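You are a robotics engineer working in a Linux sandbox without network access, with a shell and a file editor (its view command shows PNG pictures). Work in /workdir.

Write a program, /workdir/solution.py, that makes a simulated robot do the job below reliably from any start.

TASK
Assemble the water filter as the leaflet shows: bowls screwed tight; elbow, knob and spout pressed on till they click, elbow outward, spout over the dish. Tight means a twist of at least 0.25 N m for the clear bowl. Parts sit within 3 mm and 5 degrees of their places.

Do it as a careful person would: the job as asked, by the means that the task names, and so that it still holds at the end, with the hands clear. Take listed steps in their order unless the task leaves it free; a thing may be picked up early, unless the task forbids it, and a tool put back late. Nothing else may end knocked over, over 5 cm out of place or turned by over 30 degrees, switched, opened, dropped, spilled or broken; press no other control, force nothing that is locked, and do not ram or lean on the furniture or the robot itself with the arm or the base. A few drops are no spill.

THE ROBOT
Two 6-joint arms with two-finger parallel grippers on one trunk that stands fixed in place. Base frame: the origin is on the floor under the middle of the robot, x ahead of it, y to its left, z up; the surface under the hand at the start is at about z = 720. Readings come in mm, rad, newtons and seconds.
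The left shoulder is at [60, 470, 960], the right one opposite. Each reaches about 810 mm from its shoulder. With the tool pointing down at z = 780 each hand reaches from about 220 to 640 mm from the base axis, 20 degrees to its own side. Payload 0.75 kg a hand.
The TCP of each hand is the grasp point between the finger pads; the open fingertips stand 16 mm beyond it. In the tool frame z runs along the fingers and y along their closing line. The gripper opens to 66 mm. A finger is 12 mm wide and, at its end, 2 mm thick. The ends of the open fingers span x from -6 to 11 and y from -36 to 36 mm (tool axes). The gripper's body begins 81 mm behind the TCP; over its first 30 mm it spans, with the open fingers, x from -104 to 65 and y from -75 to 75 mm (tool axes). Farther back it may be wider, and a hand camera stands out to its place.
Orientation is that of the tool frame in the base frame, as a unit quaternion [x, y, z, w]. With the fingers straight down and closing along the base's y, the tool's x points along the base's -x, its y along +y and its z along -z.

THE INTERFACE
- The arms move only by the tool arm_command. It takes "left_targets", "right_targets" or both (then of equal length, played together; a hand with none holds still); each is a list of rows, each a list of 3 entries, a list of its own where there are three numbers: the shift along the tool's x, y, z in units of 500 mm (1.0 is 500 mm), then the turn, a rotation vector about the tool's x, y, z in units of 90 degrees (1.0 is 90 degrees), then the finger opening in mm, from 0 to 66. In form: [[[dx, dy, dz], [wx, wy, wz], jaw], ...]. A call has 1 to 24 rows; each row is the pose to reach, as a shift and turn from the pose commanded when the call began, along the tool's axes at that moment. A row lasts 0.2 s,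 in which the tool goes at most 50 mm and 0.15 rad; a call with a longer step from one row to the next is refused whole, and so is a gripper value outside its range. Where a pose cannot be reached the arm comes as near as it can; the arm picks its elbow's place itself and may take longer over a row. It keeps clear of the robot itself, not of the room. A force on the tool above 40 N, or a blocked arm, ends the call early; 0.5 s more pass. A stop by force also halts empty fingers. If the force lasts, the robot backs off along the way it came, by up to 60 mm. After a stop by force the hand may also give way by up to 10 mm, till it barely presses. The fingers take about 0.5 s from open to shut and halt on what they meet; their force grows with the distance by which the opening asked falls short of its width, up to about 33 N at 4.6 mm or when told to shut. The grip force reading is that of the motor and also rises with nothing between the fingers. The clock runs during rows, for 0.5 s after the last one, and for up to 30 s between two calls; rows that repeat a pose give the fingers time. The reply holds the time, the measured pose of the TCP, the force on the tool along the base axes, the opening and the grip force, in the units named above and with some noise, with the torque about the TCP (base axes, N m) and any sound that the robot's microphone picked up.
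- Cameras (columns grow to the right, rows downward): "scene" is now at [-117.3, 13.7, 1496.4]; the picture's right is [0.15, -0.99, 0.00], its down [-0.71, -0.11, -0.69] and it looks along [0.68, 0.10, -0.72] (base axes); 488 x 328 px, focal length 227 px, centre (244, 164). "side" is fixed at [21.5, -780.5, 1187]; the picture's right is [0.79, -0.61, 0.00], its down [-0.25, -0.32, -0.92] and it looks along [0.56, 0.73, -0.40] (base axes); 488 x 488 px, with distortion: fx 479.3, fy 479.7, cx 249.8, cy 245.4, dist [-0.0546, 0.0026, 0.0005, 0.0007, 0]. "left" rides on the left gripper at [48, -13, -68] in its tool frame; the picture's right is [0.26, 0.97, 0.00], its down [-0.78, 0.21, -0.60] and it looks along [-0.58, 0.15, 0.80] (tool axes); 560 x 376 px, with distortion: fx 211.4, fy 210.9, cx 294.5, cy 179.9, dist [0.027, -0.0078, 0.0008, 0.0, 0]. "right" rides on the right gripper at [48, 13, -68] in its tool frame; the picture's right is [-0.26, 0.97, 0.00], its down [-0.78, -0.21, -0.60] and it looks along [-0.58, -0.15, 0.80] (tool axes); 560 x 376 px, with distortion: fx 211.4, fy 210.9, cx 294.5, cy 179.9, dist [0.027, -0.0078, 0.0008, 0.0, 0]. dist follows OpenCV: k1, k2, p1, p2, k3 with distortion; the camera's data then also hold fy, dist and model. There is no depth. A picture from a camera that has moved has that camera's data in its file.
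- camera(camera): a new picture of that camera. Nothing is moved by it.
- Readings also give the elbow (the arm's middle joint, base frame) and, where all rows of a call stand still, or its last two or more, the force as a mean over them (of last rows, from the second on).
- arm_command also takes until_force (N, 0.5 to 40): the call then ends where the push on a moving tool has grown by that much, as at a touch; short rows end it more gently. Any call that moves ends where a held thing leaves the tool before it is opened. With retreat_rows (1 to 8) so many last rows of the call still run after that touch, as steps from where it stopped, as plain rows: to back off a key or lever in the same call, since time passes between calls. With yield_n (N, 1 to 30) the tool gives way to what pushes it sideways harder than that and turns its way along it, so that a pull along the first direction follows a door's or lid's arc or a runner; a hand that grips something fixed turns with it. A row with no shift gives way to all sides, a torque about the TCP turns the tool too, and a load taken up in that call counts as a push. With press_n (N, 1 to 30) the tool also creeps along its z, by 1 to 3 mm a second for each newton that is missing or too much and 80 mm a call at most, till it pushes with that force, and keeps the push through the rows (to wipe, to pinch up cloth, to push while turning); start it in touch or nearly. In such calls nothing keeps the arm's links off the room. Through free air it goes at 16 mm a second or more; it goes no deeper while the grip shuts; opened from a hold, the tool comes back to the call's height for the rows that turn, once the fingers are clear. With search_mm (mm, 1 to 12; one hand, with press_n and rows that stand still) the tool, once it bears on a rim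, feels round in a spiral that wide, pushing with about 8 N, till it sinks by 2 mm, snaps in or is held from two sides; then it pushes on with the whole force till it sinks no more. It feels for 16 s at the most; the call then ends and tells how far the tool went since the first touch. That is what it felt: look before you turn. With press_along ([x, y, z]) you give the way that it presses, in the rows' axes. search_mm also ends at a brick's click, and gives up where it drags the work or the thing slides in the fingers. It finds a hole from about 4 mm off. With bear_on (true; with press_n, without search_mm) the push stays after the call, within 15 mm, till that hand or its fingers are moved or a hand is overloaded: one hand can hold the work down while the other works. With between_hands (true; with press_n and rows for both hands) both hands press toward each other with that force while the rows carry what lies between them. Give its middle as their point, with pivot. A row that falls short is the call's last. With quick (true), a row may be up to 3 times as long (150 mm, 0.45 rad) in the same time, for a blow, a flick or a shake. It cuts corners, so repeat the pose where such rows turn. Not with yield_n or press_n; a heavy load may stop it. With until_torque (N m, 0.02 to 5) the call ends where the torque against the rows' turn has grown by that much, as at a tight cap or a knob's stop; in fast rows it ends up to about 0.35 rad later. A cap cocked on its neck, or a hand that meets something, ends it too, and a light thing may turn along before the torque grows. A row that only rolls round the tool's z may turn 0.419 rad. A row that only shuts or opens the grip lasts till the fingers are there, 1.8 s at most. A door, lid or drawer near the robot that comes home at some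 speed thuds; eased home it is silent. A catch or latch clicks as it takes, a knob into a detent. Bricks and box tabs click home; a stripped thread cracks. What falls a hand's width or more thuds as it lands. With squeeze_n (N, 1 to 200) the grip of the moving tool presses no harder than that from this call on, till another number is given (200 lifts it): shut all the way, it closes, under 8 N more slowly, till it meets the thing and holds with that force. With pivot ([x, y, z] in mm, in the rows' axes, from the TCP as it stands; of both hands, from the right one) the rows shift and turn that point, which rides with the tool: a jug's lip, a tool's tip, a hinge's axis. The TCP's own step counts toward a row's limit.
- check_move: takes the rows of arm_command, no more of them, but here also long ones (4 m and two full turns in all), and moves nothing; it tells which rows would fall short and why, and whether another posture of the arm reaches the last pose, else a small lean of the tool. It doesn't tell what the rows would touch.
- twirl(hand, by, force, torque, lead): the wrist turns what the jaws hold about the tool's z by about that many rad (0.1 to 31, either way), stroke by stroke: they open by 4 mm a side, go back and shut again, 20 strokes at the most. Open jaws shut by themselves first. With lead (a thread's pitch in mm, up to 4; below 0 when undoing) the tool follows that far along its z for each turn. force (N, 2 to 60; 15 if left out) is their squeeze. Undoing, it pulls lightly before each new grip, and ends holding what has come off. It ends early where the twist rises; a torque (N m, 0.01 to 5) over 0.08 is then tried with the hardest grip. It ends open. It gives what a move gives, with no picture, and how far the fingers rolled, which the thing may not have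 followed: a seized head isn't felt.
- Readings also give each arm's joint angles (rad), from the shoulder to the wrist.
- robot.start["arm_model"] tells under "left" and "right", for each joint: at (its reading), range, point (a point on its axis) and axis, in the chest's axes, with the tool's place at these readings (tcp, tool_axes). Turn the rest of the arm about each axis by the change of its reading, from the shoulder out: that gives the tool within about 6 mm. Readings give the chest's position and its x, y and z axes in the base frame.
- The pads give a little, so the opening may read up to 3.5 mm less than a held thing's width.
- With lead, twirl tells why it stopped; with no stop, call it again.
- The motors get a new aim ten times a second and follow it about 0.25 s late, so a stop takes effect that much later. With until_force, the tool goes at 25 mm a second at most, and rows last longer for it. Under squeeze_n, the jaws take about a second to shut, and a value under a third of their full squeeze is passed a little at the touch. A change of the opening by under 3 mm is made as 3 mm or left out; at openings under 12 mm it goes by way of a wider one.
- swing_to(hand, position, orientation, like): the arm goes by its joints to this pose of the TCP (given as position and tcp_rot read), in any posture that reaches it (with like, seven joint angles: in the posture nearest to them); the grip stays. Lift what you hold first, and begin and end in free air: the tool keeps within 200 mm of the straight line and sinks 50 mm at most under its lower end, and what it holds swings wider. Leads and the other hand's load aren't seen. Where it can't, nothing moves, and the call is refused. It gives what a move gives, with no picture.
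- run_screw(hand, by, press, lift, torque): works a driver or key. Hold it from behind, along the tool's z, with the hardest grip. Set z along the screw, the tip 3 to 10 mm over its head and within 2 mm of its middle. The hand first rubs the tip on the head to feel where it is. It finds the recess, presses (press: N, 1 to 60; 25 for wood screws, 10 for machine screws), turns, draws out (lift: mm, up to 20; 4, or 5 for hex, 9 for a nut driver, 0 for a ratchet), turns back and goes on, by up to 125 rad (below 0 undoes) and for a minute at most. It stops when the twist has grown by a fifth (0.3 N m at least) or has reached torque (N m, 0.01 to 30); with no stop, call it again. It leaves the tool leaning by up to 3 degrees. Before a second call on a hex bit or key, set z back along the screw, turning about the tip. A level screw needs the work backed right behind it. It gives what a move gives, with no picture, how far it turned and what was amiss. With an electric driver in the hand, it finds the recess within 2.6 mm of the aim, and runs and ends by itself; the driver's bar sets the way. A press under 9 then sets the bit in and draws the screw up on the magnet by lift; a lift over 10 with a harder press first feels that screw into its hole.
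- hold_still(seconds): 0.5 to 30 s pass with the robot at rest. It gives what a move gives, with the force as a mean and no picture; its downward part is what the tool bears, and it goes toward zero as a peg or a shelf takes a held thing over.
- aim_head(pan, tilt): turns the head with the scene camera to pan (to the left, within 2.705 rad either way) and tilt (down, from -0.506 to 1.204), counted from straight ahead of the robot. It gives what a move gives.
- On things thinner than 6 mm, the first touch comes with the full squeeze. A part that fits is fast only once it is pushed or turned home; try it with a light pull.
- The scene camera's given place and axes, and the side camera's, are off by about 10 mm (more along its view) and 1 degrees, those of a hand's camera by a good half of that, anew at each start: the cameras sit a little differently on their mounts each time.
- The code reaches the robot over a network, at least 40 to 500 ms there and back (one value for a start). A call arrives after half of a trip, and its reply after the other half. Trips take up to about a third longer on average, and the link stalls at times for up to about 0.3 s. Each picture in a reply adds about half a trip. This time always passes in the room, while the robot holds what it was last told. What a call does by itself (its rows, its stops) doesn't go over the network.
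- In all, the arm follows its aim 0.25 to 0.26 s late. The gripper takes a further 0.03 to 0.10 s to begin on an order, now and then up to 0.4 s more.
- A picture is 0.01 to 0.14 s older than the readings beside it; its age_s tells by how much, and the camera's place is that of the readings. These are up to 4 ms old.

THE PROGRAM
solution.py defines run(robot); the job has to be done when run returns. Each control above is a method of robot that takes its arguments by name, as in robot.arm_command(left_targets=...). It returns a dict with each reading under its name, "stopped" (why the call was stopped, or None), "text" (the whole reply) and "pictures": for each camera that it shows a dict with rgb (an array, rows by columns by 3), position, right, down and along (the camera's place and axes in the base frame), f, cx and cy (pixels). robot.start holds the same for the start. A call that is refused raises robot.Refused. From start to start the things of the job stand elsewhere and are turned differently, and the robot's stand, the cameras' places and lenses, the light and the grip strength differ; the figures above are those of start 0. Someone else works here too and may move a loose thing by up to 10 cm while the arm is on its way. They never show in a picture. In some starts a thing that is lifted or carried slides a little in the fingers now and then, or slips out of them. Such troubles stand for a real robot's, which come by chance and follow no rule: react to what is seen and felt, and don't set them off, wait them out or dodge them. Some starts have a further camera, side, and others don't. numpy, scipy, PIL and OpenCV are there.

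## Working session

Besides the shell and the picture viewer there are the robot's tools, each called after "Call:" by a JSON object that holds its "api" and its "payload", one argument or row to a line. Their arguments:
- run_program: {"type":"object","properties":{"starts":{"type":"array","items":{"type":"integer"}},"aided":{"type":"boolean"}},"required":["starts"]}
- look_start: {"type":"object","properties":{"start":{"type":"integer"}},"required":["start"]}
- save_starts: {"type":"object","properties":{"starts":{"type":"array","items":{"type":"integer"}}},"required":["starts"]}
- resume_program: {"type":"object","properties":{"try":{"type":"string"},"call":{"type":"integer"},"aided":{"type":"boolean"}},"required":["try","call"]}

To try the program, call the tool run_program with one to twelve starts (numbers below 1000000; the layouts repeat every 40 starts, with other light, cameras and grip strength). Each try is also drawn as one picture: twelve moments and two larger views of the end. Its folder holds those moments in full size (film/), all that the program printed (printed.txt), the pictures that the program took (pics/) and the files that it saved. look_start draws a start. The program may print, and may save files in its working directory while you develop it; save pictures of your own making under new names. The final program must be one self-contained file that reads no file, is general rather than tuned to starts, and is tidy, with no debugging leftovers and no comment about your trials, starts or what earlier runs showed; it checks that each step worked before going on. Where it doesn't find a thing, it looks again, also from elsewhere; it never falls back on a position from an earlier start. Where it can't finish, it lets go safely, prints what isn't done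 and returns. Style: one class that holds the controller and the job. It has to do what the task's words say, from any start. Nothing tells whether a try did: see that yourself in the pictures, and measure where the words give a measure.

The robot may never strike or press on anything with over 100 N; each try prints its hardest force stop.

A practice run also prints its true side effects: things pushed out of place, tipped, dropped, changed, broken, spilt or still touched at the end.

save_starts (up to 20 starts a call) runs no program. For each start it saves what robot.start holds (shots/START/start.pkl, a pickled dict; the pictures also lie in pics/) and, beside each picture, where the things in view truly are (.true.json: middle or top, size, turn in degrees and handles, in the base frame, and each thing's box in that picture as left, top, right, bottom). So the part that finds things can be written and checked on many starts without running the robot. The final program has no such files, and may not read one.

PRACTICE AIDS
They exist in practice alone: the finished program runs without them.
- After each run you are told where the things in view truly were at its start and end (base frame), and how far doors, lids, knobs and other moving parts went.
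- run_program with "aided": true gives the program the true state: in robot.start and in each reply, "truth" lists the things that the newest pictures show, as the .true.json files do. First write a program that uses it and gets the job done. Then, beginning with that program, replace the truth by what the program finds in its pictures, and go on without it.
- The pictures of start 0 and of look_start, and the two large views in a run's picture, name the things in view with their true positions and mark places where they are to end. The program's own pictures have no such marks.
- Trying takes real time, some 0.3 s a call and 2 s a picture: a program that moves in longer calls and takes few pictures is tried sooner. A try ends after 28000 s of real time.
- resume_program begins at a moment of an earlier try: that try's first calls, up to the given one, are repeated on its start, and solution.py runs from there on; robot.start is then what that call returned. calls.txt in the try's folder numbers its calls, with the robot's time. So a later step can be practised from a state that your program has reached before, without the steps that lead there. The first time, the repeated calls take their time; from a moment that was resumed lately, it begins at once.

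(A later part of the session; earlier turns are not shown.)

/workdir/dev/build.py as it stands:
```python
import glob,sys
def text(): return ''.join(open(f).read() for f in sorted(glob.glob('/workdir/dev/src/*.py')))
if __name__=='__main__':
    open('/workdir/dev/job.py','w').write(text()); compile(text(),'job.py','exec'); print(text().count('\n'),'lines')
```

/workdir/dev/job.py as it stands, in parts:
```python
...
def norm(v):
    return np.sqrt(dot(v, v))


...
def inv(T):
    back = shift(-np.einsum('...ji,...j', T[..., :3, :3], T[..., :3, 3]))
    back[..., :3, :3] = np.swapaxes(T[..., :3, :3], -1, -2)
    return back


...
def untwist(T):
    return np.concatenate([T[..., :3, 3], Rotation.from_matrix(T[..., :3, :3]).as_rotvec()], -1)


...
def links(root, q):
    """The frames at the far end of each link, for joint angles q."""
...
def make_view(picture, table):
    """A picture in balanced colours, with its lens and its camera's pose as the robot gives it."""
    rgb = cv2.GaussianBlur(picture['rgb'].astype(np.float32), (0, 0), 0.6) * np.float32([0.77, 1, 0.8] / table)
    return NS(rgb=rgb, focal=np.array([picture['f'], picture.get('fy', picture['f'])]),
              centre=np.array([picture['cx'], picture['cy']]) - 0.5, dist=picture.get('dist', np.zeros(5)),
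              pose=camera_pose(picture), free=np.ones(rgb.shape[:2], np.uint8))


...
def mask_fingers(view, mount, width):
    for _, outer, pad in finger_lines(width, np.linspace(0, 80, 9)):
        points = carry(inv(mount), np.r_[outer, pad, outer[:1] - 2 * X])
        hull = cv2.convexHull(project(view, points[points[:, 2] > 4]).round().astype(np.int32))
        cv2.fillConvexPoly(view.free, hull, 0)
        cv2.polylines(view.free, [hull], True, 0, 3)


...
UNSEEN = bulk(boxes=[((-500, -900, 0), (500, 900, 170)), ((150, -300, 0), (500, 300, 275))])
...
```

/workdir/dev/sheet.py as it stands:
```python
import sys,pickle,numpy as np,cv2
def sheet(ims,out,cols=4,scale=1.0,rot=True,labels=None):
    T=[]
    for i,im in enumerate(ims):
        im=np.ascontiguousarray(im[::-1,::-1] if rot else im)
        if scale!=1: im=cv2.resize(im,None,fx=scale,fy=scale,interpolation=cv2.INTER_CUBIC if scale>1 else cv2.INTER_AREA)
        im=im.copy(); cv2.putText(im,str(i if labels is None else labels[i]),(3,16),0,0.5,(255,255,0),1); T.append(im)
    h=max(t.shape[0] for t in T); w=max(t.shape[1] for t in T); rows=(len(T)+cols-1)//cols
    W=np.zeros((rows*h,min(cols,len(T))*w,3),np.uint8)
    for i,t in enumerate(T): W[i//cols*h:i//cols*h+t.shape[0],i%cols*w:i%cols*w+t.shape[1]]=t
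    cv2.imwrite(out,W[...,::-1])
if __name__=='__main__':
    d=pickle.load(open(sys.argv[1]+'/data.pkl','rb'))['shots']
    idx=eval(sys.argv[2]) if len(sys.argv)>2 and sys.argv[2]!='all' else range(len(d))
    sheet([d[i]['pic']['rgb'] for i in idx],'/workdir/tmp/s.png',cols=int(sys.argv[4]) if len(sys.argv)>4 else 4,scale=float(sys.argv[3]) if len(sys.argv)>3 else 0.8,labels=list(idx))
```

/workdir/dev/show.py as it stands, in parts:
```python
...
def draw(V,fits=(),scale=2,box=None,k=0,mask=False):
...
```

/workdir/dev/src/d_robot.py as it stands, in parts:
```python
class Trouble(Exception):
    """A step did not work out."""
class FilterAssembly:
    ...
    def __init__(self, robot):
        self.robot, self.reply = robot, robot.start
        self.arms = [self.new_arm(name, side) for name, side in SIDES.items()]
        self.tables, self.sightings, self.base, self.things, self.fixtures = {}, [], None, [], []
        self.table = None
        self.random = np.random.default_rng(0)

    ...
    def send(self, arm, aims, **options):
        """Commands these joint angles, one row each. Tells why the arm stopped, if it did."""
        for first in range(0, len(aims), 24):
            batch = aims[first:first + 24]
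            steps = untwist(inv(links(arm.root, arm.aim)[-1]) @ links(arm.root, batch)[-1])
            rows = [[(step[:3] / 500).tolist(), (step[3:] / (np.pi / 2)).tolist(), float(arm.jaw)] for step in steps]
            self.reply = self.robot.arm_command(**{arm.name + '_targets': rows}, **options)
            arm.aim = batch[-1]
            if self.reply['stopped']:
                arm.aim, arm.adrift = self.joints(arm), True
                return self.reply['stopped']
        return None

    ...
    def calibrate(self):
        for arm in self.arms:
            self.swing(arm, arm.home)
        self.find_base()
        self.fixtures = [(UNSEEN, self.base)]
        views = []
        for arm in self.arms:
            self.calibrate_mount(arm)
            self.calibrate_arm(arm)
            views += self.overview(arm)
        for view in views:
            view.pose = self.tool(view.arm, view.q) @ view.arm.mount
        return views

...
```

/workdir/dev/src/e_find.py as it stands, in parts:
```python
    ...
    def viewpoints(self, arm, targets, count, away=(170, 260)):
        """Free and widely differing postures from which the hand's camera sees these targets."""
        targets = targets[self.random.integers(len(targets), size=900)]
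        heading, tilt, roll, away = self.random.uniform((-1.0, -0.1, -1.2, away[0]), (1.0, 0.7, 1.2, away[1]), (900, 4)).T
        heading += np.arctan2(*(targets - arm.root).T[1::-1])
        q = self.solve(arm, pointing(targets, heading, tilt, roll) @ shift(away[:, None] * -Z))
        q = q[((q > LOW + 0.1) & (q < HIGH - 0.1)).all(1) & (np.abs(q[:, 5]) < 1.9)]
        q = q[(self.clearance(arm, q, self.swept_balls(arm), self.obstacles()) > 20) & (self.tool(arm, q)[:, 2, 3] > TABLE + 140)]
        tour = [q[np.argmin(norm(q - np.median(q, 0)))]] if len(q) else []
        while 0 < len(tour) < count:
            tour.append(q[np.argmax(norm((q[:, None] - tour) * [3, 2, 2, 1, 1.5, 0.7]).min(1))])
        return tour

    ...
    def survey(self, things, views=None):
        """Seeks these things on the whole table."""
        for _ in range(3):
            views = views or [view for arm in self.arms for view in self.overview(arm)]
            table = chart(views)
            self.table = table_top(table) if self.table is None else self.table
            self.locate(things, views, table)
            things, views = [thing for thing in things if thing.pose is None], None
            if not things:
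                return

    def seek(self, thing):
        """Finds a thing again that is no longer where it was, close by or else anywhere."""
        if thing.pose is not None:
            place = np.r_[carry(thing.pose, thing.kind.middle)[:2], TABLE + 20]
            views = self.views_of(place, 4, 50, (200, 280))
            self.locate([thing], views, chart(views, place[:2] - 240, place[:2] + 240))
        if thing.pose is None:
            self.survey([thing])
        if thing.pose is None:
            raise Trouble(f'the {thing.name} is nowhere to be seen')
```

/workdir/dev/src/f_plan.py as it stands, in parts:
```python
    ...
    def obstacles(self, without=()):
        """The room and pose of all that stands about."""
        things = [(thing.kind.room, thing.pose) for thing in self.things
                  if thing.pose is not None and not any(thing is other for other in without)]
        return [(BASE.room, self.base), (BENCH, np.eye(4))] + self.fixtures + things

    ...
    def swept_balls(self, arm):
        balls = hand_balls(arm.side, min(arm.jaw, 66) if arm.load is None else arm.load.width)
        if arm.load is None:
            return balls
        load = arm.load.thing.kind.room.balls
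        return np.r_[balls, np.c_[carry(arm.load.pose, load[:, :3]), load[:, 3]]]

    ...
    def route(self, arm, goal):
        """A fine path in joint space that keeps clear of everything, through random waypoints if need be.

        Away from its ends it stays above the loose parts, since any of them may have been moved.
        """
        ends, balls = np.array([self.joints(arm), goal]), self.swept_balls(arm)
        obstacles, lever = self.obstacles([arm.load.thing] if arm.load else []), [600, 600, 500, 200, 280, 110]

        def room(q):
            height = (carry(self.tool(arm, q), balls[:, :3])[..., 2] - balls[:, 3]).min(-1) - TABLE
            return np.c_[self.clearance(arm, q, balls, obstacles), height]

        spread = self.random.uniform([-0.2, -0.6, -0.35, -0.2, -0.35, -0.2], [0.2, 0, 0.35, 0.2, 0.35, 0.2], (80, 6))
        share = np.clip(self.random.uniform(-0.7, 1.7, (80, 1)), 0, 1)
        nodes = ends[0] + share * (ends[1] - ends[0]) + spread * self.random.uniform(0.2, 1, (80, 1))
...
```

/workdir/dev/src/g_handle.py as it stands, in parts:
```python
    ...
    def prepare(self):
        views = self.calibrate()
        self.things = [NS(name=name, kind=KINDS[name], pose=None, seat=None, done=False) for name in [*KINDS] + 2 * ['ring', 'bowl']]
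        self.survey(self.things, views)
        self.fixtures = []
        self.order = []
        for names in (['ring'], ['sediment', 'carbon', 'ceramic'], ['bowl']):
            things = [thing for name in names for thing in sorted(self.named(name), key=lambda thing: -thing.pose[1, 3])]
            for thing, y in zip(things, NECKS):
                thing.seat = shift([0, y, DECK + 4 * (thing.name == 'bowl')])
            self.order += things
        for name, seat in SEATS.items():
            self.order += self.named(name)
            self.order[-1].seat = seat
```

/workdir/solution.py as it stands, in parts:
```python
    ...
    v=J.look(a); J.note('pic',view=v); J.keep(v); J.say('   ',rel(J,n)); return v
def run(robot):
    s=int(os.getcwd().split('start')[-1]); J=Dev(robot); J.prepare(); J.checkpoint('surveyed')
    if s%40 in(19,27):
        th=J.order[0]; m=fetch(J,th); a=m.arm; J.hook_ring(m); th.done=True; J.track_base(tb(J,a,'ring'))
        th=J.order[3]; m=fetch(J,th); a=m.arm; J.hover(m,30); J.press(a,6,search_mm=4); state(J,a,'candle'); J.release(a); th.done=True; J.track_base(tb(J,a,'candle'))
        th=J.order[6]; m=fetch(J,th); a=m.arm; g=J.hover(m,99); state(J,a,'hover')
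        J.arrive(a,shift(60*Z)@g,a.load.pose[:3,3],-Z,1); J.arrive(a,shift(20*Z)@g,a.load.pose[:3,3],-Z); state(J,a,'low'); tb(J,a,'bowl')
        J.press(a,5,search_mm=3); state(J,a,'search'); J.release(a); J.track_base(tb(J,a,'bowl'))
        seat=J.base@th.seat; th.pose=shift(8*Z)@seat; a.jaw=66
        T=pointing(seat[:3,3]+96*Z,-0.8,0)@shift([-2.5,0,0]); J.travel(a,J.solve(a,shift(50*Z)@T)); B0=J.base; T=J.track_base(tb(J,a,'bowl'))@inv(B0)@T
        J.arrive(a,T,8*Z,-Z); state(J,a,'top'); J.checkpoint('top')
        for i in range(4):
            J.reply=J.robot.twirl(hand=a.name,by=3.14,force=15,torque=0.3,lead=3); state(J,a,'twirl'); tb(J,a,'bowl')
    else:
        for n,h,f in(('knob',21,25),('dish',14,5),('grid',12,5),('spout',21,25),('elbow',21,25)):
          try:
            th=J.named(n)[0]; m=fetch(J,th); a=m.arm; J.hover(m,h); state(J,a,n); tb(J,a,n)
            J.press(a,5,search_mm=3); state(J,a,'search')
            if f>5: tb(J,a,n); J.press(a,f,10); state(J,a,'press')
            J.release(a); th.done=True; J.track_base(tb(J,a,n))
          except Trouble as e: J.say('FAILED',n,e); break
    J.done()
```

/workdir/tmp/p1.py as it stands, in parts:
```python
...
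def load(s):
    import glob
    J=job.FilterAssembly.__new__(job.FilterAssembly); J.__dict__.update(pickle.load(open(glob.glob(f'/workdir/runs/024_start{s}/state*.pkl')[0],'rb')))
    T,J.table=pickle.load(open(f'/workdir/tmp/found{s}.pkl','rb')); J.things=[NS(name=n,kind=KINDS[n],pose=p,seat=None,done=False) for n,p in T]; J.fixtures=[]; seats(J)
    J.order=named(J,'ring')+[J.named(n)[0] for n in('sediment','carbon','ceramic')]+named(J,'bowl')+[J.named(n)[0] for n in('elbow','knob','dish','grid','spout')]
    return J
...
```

```bash
cd /workdir && python3 - <<'E'
import re
def sub(f,a,b,n=1):
    p='dev/src/'+f; s=open(p).read(); assert s.count(a)>=1,(f,a); open(p,'w').write(s.replace(a,b) if n==0 else s.replace(a,b,n))
sub('d_robot.py','self.things, self.fixtures = {}, [], None, [], []','self.things, self.unseen = {}, [], None, [], []')
sub('d_robot.py','self.fixtures = [(UNSEEN, self.base)]','self.unseen = [(UNSEEN, self.base)]')
sub('f_plan.py',"] + self.fixtures + things","] + things")
sub('f_plan.py',"self.obstacles([arm.load.thing] if arm.load else []), [600","self.obstacles([arm.load.thing] if arm.load else []) + self.unseen, [600")
sub('e_find.py',"self.swept_balls(arm), self.obstacles()) > 20)","self.swept_balls(arm), self.obstacles() + self.unseen) > 20)")
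sub('g_handle.py',"        self.fixtures = []\n","        self.unseen = []\n")
sub('d_robot.py','''        for first in range(0, len(aims), 24):
            batch''','''        T = links(arm.root, np.r_[[arm.aim], aims])[-1]
        steps = untwist(inv(T[:-1]) @ T[1:])
        parts = np.maximum(norm(steps[:, :3]) / 48, norm(steps[:, 3:]) / 0.14).astype(int) + 1
        aims = np.concatenate([np.linspace(a, b, n + 1)[1:] for a, b, n in zip([arm.aim, *aims], aims, parts)])
        for first in range(0, len(aims), 24):
            batch''')
sub('e_find.py','''            if not things:
                return
''','''            if not things:
                return
        raise Trouble(f'the {things[0].name} is nowhere to be seen')
''')
sub('e_find.py','''            self.survey([thing])
        if thing.pose is None:
            raise Trouble(f'the {thing.name} is nowhere to be seen')
''','''            self.survey([thing])
''')
E
cat > tmp/ed.py <<'E'
def sub(f,a,b,n=1):
    p='/workdir/dev/src/'+f; s=open(p).read(); assert s.count(a)>=1,(f,a); assert n!=1 or s.count(a)==1,('many',f,a); open(p,'w').write(s.replace(a,b))
E
cat >> dev/harness.py <<'E'
def guarded(f):
    def run(robot):
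        try: f(robot)
        except Exception as e:
            tb=traceback.extract_tb(e.__traceback__); print('EXC',repr(e)[:200],' < '.join(f'{t.name}:{t.lineno}' for t in tb[::-1][:6]))
    return run
E
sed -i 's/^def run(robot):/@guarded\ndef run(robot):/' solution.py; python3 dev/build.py
```

```text
1337 lines
```

Call:
{"api": "run_program", "payload": {
  "starts": [99,67,62,77],
  "aided": true
}}

```text
start 99: the program ran to its end; ended at 192 s after 137 calls; force stops 0; side effects: none; picture: runs/026_start99/film.png
truly, at the start (base frame, mm): red seal ring middle [267.0, 170.0, 734.0], turned -90.0 degrees; sediment candle middle [550.0, 463.0, 767.0], turned -118.0 degrees; red seal ring middle [264.0, 86.0, 734.0], turned -93.0 degrees; carbon candle middle [400.0, 476.0, 767.0], turned 145.0 degrees; red seal ring middle [264.0, 3.0, 734.0], turned -90.0 degrees; ceramic candle middle [316.0, 445.0, 767.0], turned 94.0 degrees; drip dish middle [282.0, -368.0, 732.0], turned 24.0 degrees; drip grid middle [572.0, -274.0, 727.0], turned 63.0 degrees; clear bowl middle [382.0, 365.0, 769.0], turned -63.0 degrees; clear bowl middle [260.0, 271.0, 748.0], turned -175.0 degrees; clear bowl middle [209.0, 418.0, 748.0], turned 88.0 degrees; blue inlet elbow middle [241.0, -284.0, 729.0], turned 155.0 degrees; green knob middle [391.0, -237.0, 730.0], turned -162.0 degrees; chrome spout middle [468.0, -376.0, 730.0], turned -114.0 degrees; leaflet middle [585.0, 176.0, 853.0], turned -77.0 degrees; filter base middle [375.0, 52.0, 746.0], turned -90.0 degrees
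truly, at the end (base frame, mm): red seal ring middle [375.0, 184.0, 750.0], turned -128.0 degrees; sediment candle middle [375.0, 185.0, 795.0], turned 142.0 degrees; red seal ring middle [264.0, 86.0, 734.0], turned -93.0 degrees; carbon candle middle [400.0, 476.0, 767.0], turned 145.0 degrees; red seal ring middle [264.0, 3.0, 734.0], turned -90.0 degrees; ceramic candle middle [316.0, 445.0, 767.0], turned 94.0 degrees; drip dish middle [282.0, -368.0, 732.0], turned 24.0 degrees; drip grid middle [572.0, -274.0, 727.0], turned 63.0 degrees; clear bowl middle [382.0, 365.0, 769.0], turned -63.0 degrees; clear bowl middle [260.0, 271.0, 748.0], turned -175.0 degrees; clear bowl middle [209.0, 418.0, 748.0], turned 88.0 degrees; blue inlet elbow middle [241.0, -284.0, 729.0], turned 155.0 degrees; green knob middle [391.0, -237.0, 730.0], turned -162.0 degrees; chrome spout middle [468.0, -376.0, 730.0], turned -114.0 degrees; filter base middle [375.0, 52.0, 746.0], turned -90.0 degrees; leaflet middle [585.0, 176.0, 853.0], turned -77.0 degrees
#116     base [375.0, 52.0] -90.0 ring[0, 132, 30] y-128 t0
#133 candle tcp [3.1 131.2 109.1] load [1.63 0.61 -1.25 0.25 -0.19 -104.1] F [-1.30 0.80 1.40] M [-0.03 -0.02 -0.05] w [38.2] [32.2] the left tool went since the first touch: [0.7, 1.7, -24.0] | stopped in row 2 (left hand): it sank and bears again, or is held from two sides; the commanded pose is now the measured one
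#137     base [375.0, 52.0] -90.0 candle[0, 133, 75] y142 t0
EXC Trouble('no plan') fetch:120 < run:11 < run:131

start 67: the program ran to its end; ended at 332 s after 189 calls; force stops 0; side effects: none; picture: runs/026_start67/film.png
truly, at the start (base frame, mm): red seal ring middle [268.0, 121.0, 734.0], turned -90.0 degrees; sediment candle middle [381.0, 492.0, 767.0], turned -74.0 degrees; red seal ring middle [264.0, 40.0, 734.0], turned -90.0 degrees; carbon candle middle [291.0, 436.0, 767.0], turned -91.0 degrees; red seal ring middle [263.0, -53.0, 734.0], turned -88.0 degrees; ceramic candle middle [424.0, 274.0, 767.0], turned 120.0 degrees; drip dish middle [410.0, -272.0, 732.0], turned -114.0 degrees; drip grid middle [563.0, -307.0, 727.0], turned 84.0 degrees; clear bowl middle [262.0, 301.0, 748.0], turned 131.0 degrees; clear bowl middle [424.0, 364.0, 748.0], turned 17.0 degrees; clear bowl middle [634.0, 301.0, 748.0], turned 57.0 degrees; blue inlet elbow middle [343.0, -275.0, 729.0], turned 93.0 degrees; green knob middle [496.0, -120.0, 730.0], turned 170.0 degrees; chrome spout middle [428.0, -424.0, 733.0], turned 164.0 degrees; filter base middle [375.0, 2.0, 746.0], turned -90.0 degrees; leaflet middle [666.0, -22.0, 853.0], turned -79.0 degrees
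truly, at the end (base frame, mm): red seal ring middle [375.0, 137.0, 750.0], turned -147.0 degrees; sediment candle middle [376.0, 137.0, 795.0], turned -114.0 degrees; red seal ring middle [264.0, 40.0, 734.0], turned -90.0 degrees; carbon candle middle [291.0, 436.0, 767.0], turned -91.0 degrees; red seal ring middle [263.0, -53.0, 734.0], turned -88.0 degrees; ceramic candle middle [424.0, 274.0, 767.0], turned 120.0 degrees; drip dish middle [410.0, -272.0, 732.0], turned -114.0 degrees; drip grid middle [563.0, -307.0, 727.0], turned 84.0 degrees; clear bowl middle [262.0, 301.0, 748.0], turned 131.0 degrees; clear bowl middle [375.0, 137.0, 804.0], turned -149.0 degrees; clear bowl middle [634.0, 301.0, 748.0], turned 57.0 degrees; blue inlet elbow middle [343.0, -275.0, 729.0], turned 93.0 degrees; green knob middle [496.0, -120.0, 730.0], turned 170.0 degrees; chrome spout middle [428.0, -424.0, 733.0], turned 164.0 degrees; filter base middle [375.0, 4.0, 746.0], turned -90.0 degrees; leaflet middle [666.0, -22.0, 853.0], turned -79.0 degrees
#119     base [375.0, 1.0] -90.0 ring[0, 133, 38] y-147 t18
#136 candle tcp [0.54 131.8 112.6] load [1.12 -2.53 -0.37 -0.18 -1.95 -44.9] F [0.00 -1.00 1.30] M [0.07 0.05 0.02] w [35.7] [32.5] the left tool went since the first touch: [-3.9, 2.3, -24.0] | stopped in row 2 (left hand): it sank and bears again, or is held from two sides; the commanded pose is now the measured one
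#140     base [375.0, 1.0] -90.0 candle[1, 133, 75] y-114 t0
#160 hover tcp [-3.8 129.1 213.8] load [0.20 -0.12 101.0 0.07 0.23 29.6] F [0.50 -0.50 -2.00] M [-0.08 -0.05 -0.06] w [49.8] [33.1] 
#170 low tcp [-4.8 129.0 131.1] load [0.05 -0.31 18.4 -0.21 -0.32 29.7] F [0.20 0.70 0.70] M [0.05 0.04 0.10] w [49.8] [32.5] 
#171     base [375.0, 1.0] -90.0 bowl[2, 135, 101] y-150 t1
#172 search tcp [-5.8 128.1 121.1] load [0.34 -0.36 8.5 0.20 -1.38 29.8] F [-1.10 -1.20 1.10] M [0.01 -0.11 -0.04] w [49.8] [33.6] the left tool went since the first touch: [-1.2, -1.4, -5.1] | stopped in row 2 (left hand): it sank and bears again, or is held from two sides; the commanded pose is now the measured one
#176     base [376.0, 2.0] -90.0 bowl[0, 133, 90] y-150 t0
#178     base [376.0, 2.0] -90.0 bowl[0, 133, 90] y-150 t0
#181 top tcp [2.98 131.4 128.1] F [0.70 -0.60 1.80] M [0.02 0.08 0.00] w [63.6] [0.00] 
#182 twirl tcp [1.70 132.6 128.0] F [0.00 -0.60 0.30] M [0.04 0.04 0.02] w [64.2] [0.00] fingers rolled: 3.142 | strokes: 3
#183     base [376.0, 2.0] -90.0 bowl[1, 134, 89] y30 t0
#184 twirl tcp [-0.07 134.4 124.3] F [0.40 -0.80 0.10] M [-0.02 -0.04 0.01] w [64.2] [0.00] fingers rolled: 3.142 | strokes: 3
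#185     base [376.0, 2.0] -90.0 bowl[1, 134, 87] y-149 t0
#186 twirl tcp [0.52 133.5 123.2] F [-1.60 0.90 -0.50] M [-0.08 -0.02 0.04] w [64.2] [0.00] fingers rolled: 3.142 | strokes: 3
#187     base [375.0, 3.0] -90.0 bowl[1, 134, 86] y31 t0
#188 twirl tcp [-1.10 135.7 119.6] F [-1.20 2.20 -0.70] M [0.01 -0.02 0.01] w [64.2] [0.10] fingers rolled: 3.142 | strokes: 3
#189     base [375.0, 4.0] -90.0 bowl[0, 133, 84] y-149 t0
calls 189 real 368s cpu 22s sim 331.6

start 62: the program ran to its end; ended at 403 s after 220 calls; force stops 0; side effects: none; picture: runs/026_start62/film.png
truly, at the start (base frame, mm): red seal ring middle [268.0, 182.0, 734.0], turned -89.0 degrees; sediment candle middle [536.0, 496.0, 767.0], turned 127.0 degrees; red seal ring middle [262.0, 94.0, 734.0], turned -89.0 degrees; carbon candle middle [313.0, 448.0, 767.0], turned -134.0 degrees; red seal ring middle [260.0, 0.0, 734.0], turned -89.0 degrees; ceramic candle middle [286.0, 336.0, 767.0], turned 158.0 degrees; drip dish middle [542.0, -244.0, 732.0], turned 164.0 degrees; drip grid middle [260.0, -131.0, 727.0], turned 141.0 degrees; clear bowl middle [553.0, 374.0, 748.0], turned 113.0 degrees; clear bowl middle [415.0, 497.0, 748.0], turned 172.0 degrees; clear bowl middle [394.0, 381.0, 748.0], turned -87.0 degrees; blue inlet elbow middle [378.0, -387.0, 729.0], turned -116.0 degrees; green knob middle [472.0, -65.0, 730.0], turned -115.0 degrees; chrome spout middle [266.0, -299.0, 730.0], turned 173.0 degrees; filter base middle [375.0, 52.0, 746.0], turned -90.0 degrees; leaflet middle [667.0, 72.0, 853.0], turned -100.0 degrees
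truly, at the end (base frame, mm): red seal ring middle [268.0, 182.0, 734.0], turned -89.0 degrees; sediment candle middle [536.0, 496.0, 767.0], turned 127.0 degrees; red seal ring middle [262.0, 94.0, 734.0], turned -89.0 degrees; carbon candle middle [313.0, 448.0, 767.0], turned -134.0 degrees; red seal ring middle [260.0, 0.0, 734.0], turned -89.0 degrees; ceramic candle middle [286.0, 336.0, 767.0], turned 158.0 degrees; drip dish middle [384.0, -138.0, 743.0], turned -153.0 degrees; drip grid middle [385.0, -138.0, 756.0], turned 106.0 degrees; clear bowl middle [553.0, 374.0, 748.0], turned 113.0 degrees; clear bowl middle [415.0, 497.0, 748.0], turned 172.0 degrees; clear bowl middle [394.0, 381.0, 748.0], turned -87.0 degrees; blue inlet elbow middle [378.0, -387.0, 729.0], turned -116.0 degrees; green knob middle [355.0, -69.0, 760.0], turned -32.0 degrees; chrome spout middle [375.0, -83.0, 828.0], turned -138.0 degrees; filter base middle [380.0, 45.0, 746.0], turned -89.0 degrees
#114 knob tcp [-28.2 -113.1 66.8] load [-0.22 0.56 18.4 0.56 0.46 0.12] F [-1.30 -2.20 0.60] M [-0.03 0.02 -0.01] w [26.4] [33.2] 
#115     base [375.0, 52.0] -90.0 knob[-29, -115, 61] y-109 t1
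#116 search tcp [-23.5 -115.1 45.9] load [4.5 -0.84 -2.49 2.21 0.26 0.51] F [-4.3 4.2 3.3] M [0.11 0.02 0.02] w [26.0] [32.9] the right tool went since the first touch: [3.0, -3.5, -0.2]
#117     base [377.0, 50.0] -89.0 knob[-29, -115, 40] y-106 t0
#118 press tcp [-22.7 -113.6 43.4] load [5.4 0.79 -5.0 2.33 -0.13 1.56] F [-13.8 -9.0 24.9] M [-0.13 -0.04 -0.09] w [25.2] [32.6] 
#122     base [377.0, 49.0] -89.0 knob[-28, -114, 40] y-33 t0
#141 dish tcp [3.9 -183.7 49.4] load [-0.15 -0.51 13.2 -0.23 0.05 29.8] F [1.20 0.90 0.50] M [-0.02 0.00 -0.03] w [53.7] [32.8] 
#142     base [377.0, 49.0] -89.0 dish[-1, -186, 37] y-154 t1
#143 search tcp [8.4 -185.9 35.3] load [4.8 -2.43 -0.88 0.23 -1.19 30.1] F [2.00 -2.30 7.8] M [0.06 0.05 -0.09] w [53.4] [32.7] the right tool went since the first touch: [3.6, -3.2, 0.0]
#147     base [380.0, 45.0] -89.0 dish[1, -184, 23] y-152 t0
#151 trouble the grid is not where it was
#175 grid tcp [5.9 -184.0 61.8] load [0.62 0.41 11.1 0.19 -0.09 -29.7] F [0.00 -0.20 1.00] M [-0.04 0.00 -0.02] w [54.1] [33.1] 
#176     base [380.0, 45.0] -89.0 grid[0, -186, 48] y105 t1
#177 search tcp [7.4 -182.4 48.5] load [2.08 2.06 -2.18 0.49 0.10 -28.3] F [0.50 2.30 7.5] M [0.03 0.19 -0.02] w [54.1] [32.7] the right tool went since the first touch: [1.1, 1.4, -0.2]
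#181     base [380.0, 45.0] -89.0 grid[2, -183, 36] y106 t0
#204 set down tcp [37.6 -160.9 132.7] F [1.10 -0.10 -0.60] M [0.05 0.09 0.00] w [20.2] [0.00] 
#208 trouble the spout is not where it was
#220 FAILED spout no plan
calls 220 real 389s cpu 26s sim 402.2

start 77: the program ran to its end; ended at 526 s after 322 calls; force stops 0; side effects: none; picture: runs/026_start77/film.png
truly, at the start (base frame, mm): red seal ring middle [314.0, 177.0, 734.0], turned -90.0 degrees; sediment candle middle [344.0, 544.0, 767.0], turned -142.0 degrees; red seal ring middle [315.0, 85.0, 734.0], turned -86.0 degrees; carbon candle middle [534.0, 115.0, 767.0], turned 151.0 degrees; red seal ring middle [312.0, 5.0, 734.0], turned -87.0 degrees; ceramic candle middle [303.0, 280.0, 767.0], turned -58.0 degrees; drip dish middle [290.0, -105.0, 732.0], turned 10.0 degrees; drip grid middle [385.0, -336.0, 727.0], turned 20.0 degrees; clear bowl middle [469.0, 536.0, 748.0], turned -142.0 degrees; clear bowl middle [362.0, 381.0, 748.0], turned -37.0 degrees; clear bowl middle [642.0, 296.0, 748.0], turned 89.0 degrees; blue inlet elbow middle [295.0, -228.0, 729.0], turned 51.0 degrees; green knob middle [376.0, -228.0, 730.0], turned -94.0 degrees; chrome spout middle [542.0, -336.0, 730.0], turned -91.0 degrees; filter base middle [425.0, 52.0, 746.0], turned -90.0 degrees; leaflet middle [712.0, -13.0, 853.0], turned -90.0 degrees
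truly, at the end (base frame, mm): red seal ring middle [314.0, 177.0, 734.0], turned -90.0 degrees; sediment candle middle [344.0, 544.0, 767.0], turned -142.0 degrees; red seal ring middle [315.0, 85.0, 734.0], turned -86.0 degrees; carbon candle middle [534.0, 115.0, 767.0], turned 151.0 degrees; red seal ring middle [312.0, 5.0, 734.0], turned -87.0 degrees; ceramic candle middle [303.0, 280.0, 767.0], turned -58.0 degrees; drip dish middle [421.0, -135.0, 743.0], turned -2.0 degrees; drip grid middle [421.0, -135.0, 756.0], turned 87.0 degrees; clear bowl middle [469.0, 536.0, 748.0], turned -142.0 degrees; clear bowl middle [362.0, 381.0, 748.0], turned -37.0 degrees; clear bowl middle [642.0, 296.0, 748.0], turned 89.0 degrees; blue inlet elbow middle [295.0, -228.0, 729.0], turned 51.0 degrees; green knob middle [394.0, -64.0, 759.0], turned -69.0 degrees; chrome spout middle [546.0, -360.0, 730.0], turned -91.0 degrees; leaflet middle [712.0, -13.0, 853.0], turned -90.0 degrees
#112 knob tcp [-24.3 -111.7 67.5] load [0.70 -0.40 19.8 0.31 -0.44 14.3] F [-3.9 -4.0 0.50] M [0.05 0.01 0.05] w [25.6] [32.9] 
#113     base [425.0, 52.0] -90.0 knob[-26, -115, 61] y-73 t1
#114 search tcp [-25.4 -112.0 46.4] load [-0.42 -0.27 -1.24 1.35 -0.57 14.6] F [0.10 0.10 3.0] M [0.05 -0.08 0.00] w [25.0] [32.8] the right tool went since the first touch: [-1.6, -0.5, -13.4] | stopped in row 2 (right hand): it sank and bears again, or is held from two sides; the commanded pose is now the measured one
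#115     base [425.0, 51.0] -90.0 knob[-28, -114, 40] y-69 t2
#116 press tcp [-24.9 -111.5 44.6] load [0.09 0.23 -3.0 1.35 -0.57 14.6] F [-13.0 -14.5 24.8] M [-0.28 0.05 -0.10] w [25.0] [32.8] heard: snap
#120     base [425.0, 51.0] -90.0 knob[-28, -114, 39] y-69 t0
#137 dish tcp [2.82 -182.8 49.3] load [0.40 -0.32 14.2 -0.65 0.05 -14.8] F [-2.80 -2.40 1.10] M [-0.03 -0.01 0.01] w [54.4] [32.7] 
#138     base [425.0, 51.0] -90.0 dish[0, -185, 37] y-8 t2
#139 search tcp [-3.9 -182.2 34.8] load [-6.0 0.22 -0.34 -0.58 -0.46 -13.4] F [3.0 -0.90 6.3] M [-0.10 0.17 -0.01] w [54.2] [32.5] the right tool went since the first touch: [-6.5, -0.4, -0.7]
#143     base [422.0, 50.0] -91.0 dish[-1, -184, 23] y-3 t0
#159 grid tcp [-0.64 -183.3 59.1] load [-0.13 -0.45 9.1 -0.44 0.02 74.2] F [-0.60 -0.70 1.30] M [-0.02 0.00 -0.02] w [54.4] [33.1] 
#160     base [422.0, 50.0] -91.0 grid[0, -185, 47] y95 t2
#161 search tcp [1.44 -184.0 48.1] load [1.81 -0.81 -1.93 1.07 -0.26 77.0] F [-8.8 0.40 8.4] M [-0.03 0.05 -0.13] w [54.4] [33.0] the right tool went since the first touch: [1.7, -0.9, 0.0]
#165     base [423.0, 49.0] -90.0 grid[-2, -184, 36] y87 t0
#174 trouble there is no free way for the arm
#191 trouble there is no free way for the arm
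#209 trouble there is no free way for the arm
#233 trouble there is no free way for the arm
#256 trouble there is no free way for the arm
#274 trouble there is no free way for the arm
#292 trouble there is no free way for the arm
#313 trouble there is no free way for the arm
#322 FAILED spout gave up
calls 322 real 510s cpu 46s sim 525.4
```

View /workdir/runs/026_start62/film.png

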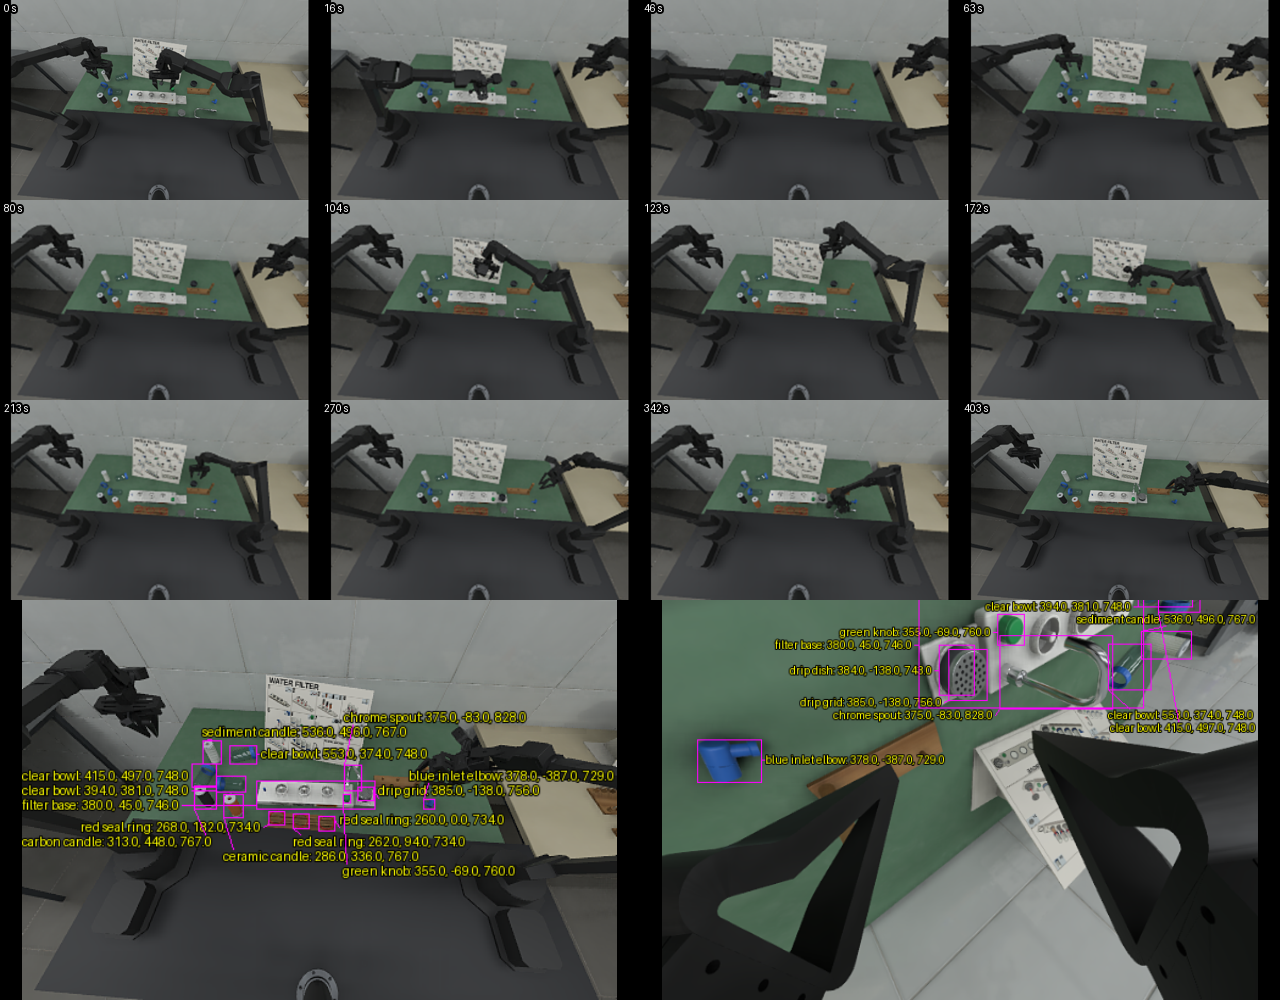

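```bash
cd /workdir && cat dev/ov.py; sed -n '/^#18[0-9]/,$p' runs/026_start62/log.txt | cut -c1-200 | head -40; ls runs/026_start62/ov runs/026_start67/ov | tr '\n' ' '
```

```text
import sys,glob,cv2,re
from sheet import sheet
run=glob.glob(f'/workdir/runs/{sys.argv[1]}*')[0]; F=sorted(glob.glob(run+'/ov/*')); sel=sys.argv[2]
if re.fullmatch(r'[\d,-]+',sel):
    N=[n for p in sel.split(',') for n in range(int(p.split('-')[0]),int(p.split('-')[-1])+1)]; F=[f for f in F if int(f.split('/')[-1][:4]) in N]
else: F=[f for f in F if re.search(sel,f.split('/')[-1])]
sc=float(sys.argv[3]) if len(sys.argv)>3 else 0.4; cols=int(sys.argv[4]) if len(sys.argv)>4 else 3
I=[cv2.imread(f)[...,::-1] for f in F[:24]]
if len(sys.argv)>5: x,y,w,h=map(int,sys.argv[5].split(',')); I=[i[y:y+h,x:x+w] for i in I]
sheet(I,'/workdir/tmp/s.png',cols=cols,scale=sc,rot=False,labels=[f.split('/')[-1][:-4] for f in F])
#181 pic
#181     base [380.0, 45.0] -89.0 grid[2, -183, 36] y106 t0
#181 base 0.87 59 [0.45 0.19 0.19 -0.07 -0.01 0.02]
#181 plan spout right 4.85 1.80 91 50.00 False
#183 close spout 0.60 70 [1.60 -2.78 -2.00 2.65 -1.40 0.37]
#185 close spout 0.67 79 [-0.70 -0.62 -0.37 -0.90 0.64 1.61]
#190 settled 4 [0.39 0.13 -1.81 0.56 -0.04 0.02]
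#191 gripped [8.3] [32.7]
#193 held spout 0.45 62 [-0.25 1.60 -1.03 -1.14 -0.11 -0.39] [8.3]
#196 held spout 0.13 18 [-0.94 2.32 0.08 1.37 0.69 -0.11] [8.2]
#196 base 0.83 130 [-0.08 -0.19 -0.10 0.18 -0.05 -0.07]
#200 settled 2 [0.51 -0.18 0.44 -0.36 0.02 -0.24]
#204 set down tcp [37.6 -160.9 132.7] F [1.10 -0.10 -0.60] M [0.05 0.09 0.00] w [20.2] [0.00] 
#204 plan spout left 0.51 0.51 30 35.00 True
#208 close spout 0.39 50 [-2.19 -0.03 -5.4 4.9 0.61 2.39]
#208 trouble the spout is not where it was
#220 found spout 0.84 0.37 0.97 [409.4 -176.1 725.3 -0.02 -2.22 -2.18]
#220 FAILED spout no plan
runs/026_start62/ov: 0097_close.jpg 0099_close.jpg 0105_held.jpg 0107_base.jpg 0107_held.jpg 0115_pic.jpg 0117_pic.jpg 0122_base.jpg 0122_pic.jpg 0124_close.jpg 0126_close.jpg 0133_held.jpg 0135_base.jpg 0135_held.jpg 0142_pic.jpg 0147_base.jpg 0147_pic.jpg 0149_close.jpg 0151_close.jpg 0163_close.jpg 0165_close.jpg 0170_held.jpg 0172_base.jpg 0172_held.jpg 0176_pic.jpg 0181_base.jpg 0181_pic.jpg 0183_close.jpg 0185_close.jpg 0193_held.jpg 0196_base.jpg 0196_held.jpg 0208_close.jpg  runs/026_start67/ov: 0097_close.jpg 0099_close.jpg 0105_held.jpg 0107_base.jpg 0107_held.jpg 0119_base.jpg 0119_pic.jpg 0121_close.jpg 0123_close.jpg 0128_held.jpg 0130_base.jpg 0130_held.jpg 0140_base.jpg 0140_pic.jpg 0142_close.jpg 0144_close.jpg 0150_held.jpg 0153_base.jpg 0153_held.jpg 0171_pic.jpg 0176_base.jpg 0176_pic.jpg 0178_base.jpg 0178_pic.jpg 0183_pic.jpg 0185_pic.jpg 0187_pic.jpg 0189_pic.jpg 
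```

```bash
cd /workdir && python3 dev/ov.py 026_start62 183-208 0.55 2; sed -n '/^#165/,$p' runs/026_start77/log.txt | cut -c1-200 | head -24
```

```text
#165 pic
#165     base [423.0, 49.0] -90.0 grid[-2, -184, 36] y87 t0
#165 base 0.91 71 [1.43 -1.53 0.18 -0.03 -0.01 0.35]
#165 plan spout right 6.01 2.48 47 65.00 False
#167 close spout 0.76 62 [2.22 -0.71 -5.6 3.3 1.42 0.02]
#169 close spout 0.85 56 [-1.50 1.98 0.81 -0.57 -0.38 -0.02]
#171 settled 1 [-0.45 -0.03 -0.24 0.31 0.23 0.12]
#172 gripped [8.2] [33.1]
#174 held spout 0.70 33 [-0.03 0.70 0.48 -0.82 -0.71 0.09] [8.2]
#174 trouble there is no free way for the arm
#182 found spout 1.09 0.70 0.75 [627.5 -302.1 729.3 1.27 -1.11 -1.35]
#182 plan spout right 5.47 1.94 47 65.00 False
#184 close spout 0.68 47 [3.3 -0.97 -6.0 3.3 0.69 0.01]
#186 close spout 0.67 57 [-0.77 1.57 -0.31 -1.07 -1.08 -0.01]
#188 settled 1 [0.41 -0.56 -0.55 -0.11 0.19 0.34]
#189 gripped [8.2] [33.1]
#191 held spout 0.67 32 [-0.80 2.36 0.42 0.57 -0.05 0.15] [8.2]
#191 trouble there is no free way for the arm
#200 found spout 1.02 0.69 0.68 [629.4 -302.5 728.9 1.26 -1.11 -1.34]
#200 plan spout right 5.40 1.87 47 65.00 False
#202 close spout 0.70 51 [3.1 -0.27 -6.2 3.7 0.76 0.01]
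#204 close spout 0.73 61 [-0.68 1.69 0.11 -0.82 -0.87 -0.01]
#206 settled 1 [0.21 -0.71 -0.83 0.26 0.16 0.11]
#207 gripped [8.2] [32.4]
```

View /workdir/tmp/s.png

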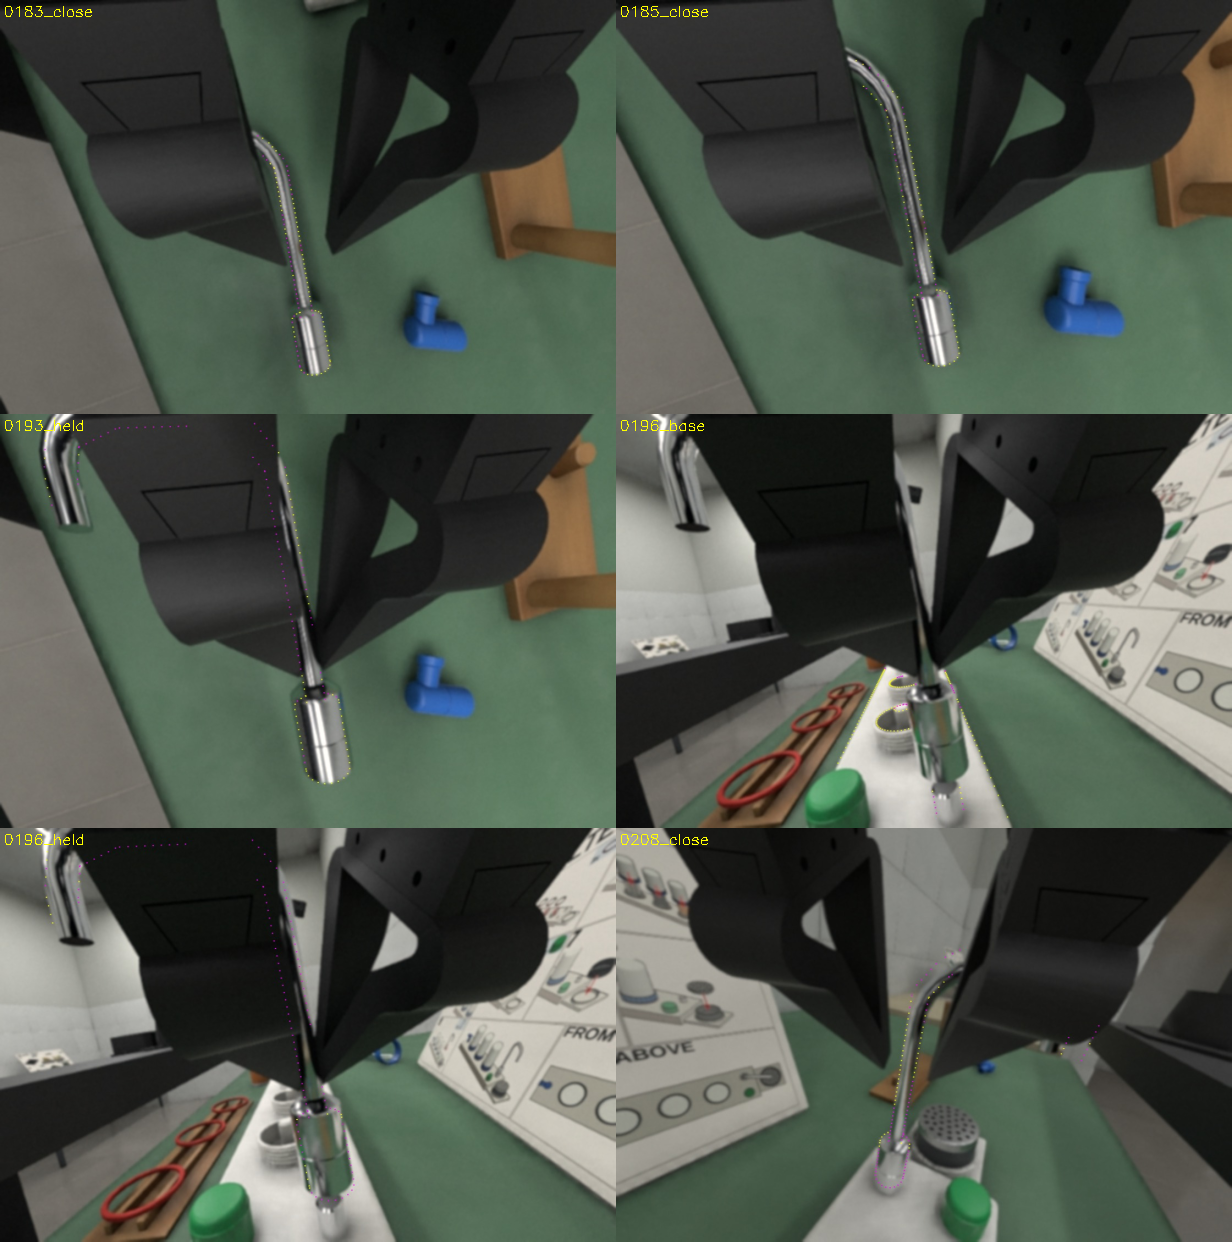

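```bash
cd /workdir && cat dev/show.py; ls runs/026_start62/pics | head -8; ls runs/026_start62/pics | wc -l; ls runs/026_start62; cat runs/026_start62/pics/$(ls runs/026_start62/pics | grep json | tail -2 | head -1) | head -c 600; grep -n camera runs/026_start62/calls.txt | tail -12 | cut -c1-100
```

```text
from job import *
from sheet import sheet
np.set_printoptions(precision=2,suppress=True,linewidth=220)
def draw(V,fits=(),scale=2,box=None,k=0,mask=False):
    "fits: fit results (k = index of this view in the fit) or (form, pose)"
    rgb=V.rgb*110
    if mask: rgb=rgb+(V.free==0)[...,None]*np.array([60,0,0])
    im=cv2.resize(np.clip(rgb,0,255).astype(np.uint8),None,fx=scale,fy=scale,interpolation=cv2.INTER_CUBIC); allp=[]
    for F in fits:
        if isinstance(F,tuple): T=inv(V.pose)@F[1]; E=find_edges(V,F[0],T,2)
        else: T=inv(V.pose)@F.pose; E=F.edges[k]
        if not len(E.points): continue
        uv=project(V,carry(T,E.points)); r=dot(E.normal,E.at-uv); allp.append(uv)
        for p,w,e in zip(uv,E.weight,r):
            cv2.circle(im,tuple(((p+0.5)*scale*16-8).astype(int)),8 if scale<3 else 16,(255,255,0) if w>0 and abs(e)<1.2 else (255,0,255),-1,cv2.LINE_AA,4)
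    if box is not None:
        if len(box)==2: c=(allp[0].min(0)+allp[0].max(0))/2 if allp else V.centre; box=(c[0]-box[0]/2,c[1]-box[1]/2,*box)
        x,y,w,h=box; x=int(np.clip(x,0,V.rgb.shape[1]-w)); y=int(np.clip(y,0,V.rgb.shape[0]-h)); im=im[int(y*scale):int((y+h)*scale),int(x*scale):int((x+w)*scale)]
    return im
def ortho(v,o,eu,ev,ur,vr,k=2,g=20,frame_=None):
    "plane o+u*eu+v*ev; k px per mm; grid g"
    U,W=np.meshgrid(np.arange(ur[0],ur[1],np.sign(ur[1]-ur[0])/k),np.arange(vr[0],vr[1],np.sign(vr[1]-vr[0])/k)); P=np.asarray(o,float)+U[...,None]*eu+W[...,None]*ev
    Q=carry(inv(v.pose),P); im=(np.clip(sample(v.rgb,project(v,Q))/1.8,0,1)**0.7*255*(Q[...,2:]>5)).astype(np.uint8); l=im.copy()
    for u in range(int(min(ur))//g*g+g,int(max(ur)),g): x=int(abs(u-ur[0])*k); cv2.line(l,(x,0),(x,9999),(255,255,0),1); cv2.putText(im,str(u),(x-10,im.shape[0]-4),0,0.33,(255,255,0))
    for w in range(int(min(vr))//g*g+g,int(max(vr)),g): y=int(abs(w-vr[0])*k); cv2.line(l,(0,y),(9999,y),(255,255,0),1); cv2.putText(im,str(w),(0,y-2),0,0.33,(255,255,0))
    return cv2.addWeighted(im,0.75,l,0.25,0)
000_left.json
000_left.png
000_right.json
000_right.png
000_scene.json
000_scene.png
000_side.json
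000_side.png
168
calls.txt
calls_dev.txt
film
film.png
log.txt
ov
pics
printed.txt
servo.pkl
solution.py
state95.pkl
views.pkl
{"position": [471.8, -100.9, 1037.8], "right": [-0.7074, -0.7068, -0.0085], "down": [-0.5848, 0.5784, 0.5688], "along": [-0.397, 0.4073, -0.8224], "f": 211.4, "cx": 294.5, "cy": 179.9, "fy": 210.9, "dist": [0.027, -0.0078, 0.0008, 0.0, 0], "model": "radial", "age_s": 0.096}172:172 302.3 s camera
176:176 305.8 s camera
181:181 328.6 s camera
183:183 334.2 s camera
185:185 336.4 s camera
193:193 345.5 s camera
196:196 352.8 s camera
208:208 373.9 s camera
212:212 383.1 s camera
214:214 387.5 s camera
217:217 395.3 s camera
220:220 402.5 s camera
```

```bash
cd /workdir && ls runs/026_start62/pics | tail -8; df -h . | tail -1; du -sh runs
cat > tmp/m1.py <<'E'
import sys; sys.path.insert(0,'/workdir/dev')
from harness import *
import json,glob
from PIL import Image
st=pickle.load(open('runs/026_start62/state95.pkl','rb'))
def pic(f):
    p=json.load(open(f[:-3]+'json')); p['rgb']=np.array(Image.open(f).convert('RGB')); return p
F=sorted(glob.glob('runs/026_start62/pics/*right.png')); a=st['arms'][1]; I=[]
for f,w in((F[-6],8.3),(F[1],20),(F[2],42),(F[3],66)):
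    V=make_view(pic(f),st['tables']['right']); mask_fingers(V,a.mount,w); V.rgb=V.rgb**0.6*1.4
    im=draw(V,scale=1,mask=True).copy()
    for x in range(0,560,50): cv2.putText(im,str(x),(x,370),0,0.35,(255,255,0))
    for y in range(0,376,50): cv2.putText(im,str(y),(0,y),0,0.35,(255,255,0))
    I.append(im)
sheet(I,'tmp/s.png',cols=2,scale=1.2,rot=False)
E
python3 tmp/m1.py
```

```text
247_right.json
247_right.png
249_right.json
249_right.png
252_right.json
252_right.png
255_right.json
255_right.png
/dev/vda        252G  2.8G   79G   4% /
1.3G	runs
```

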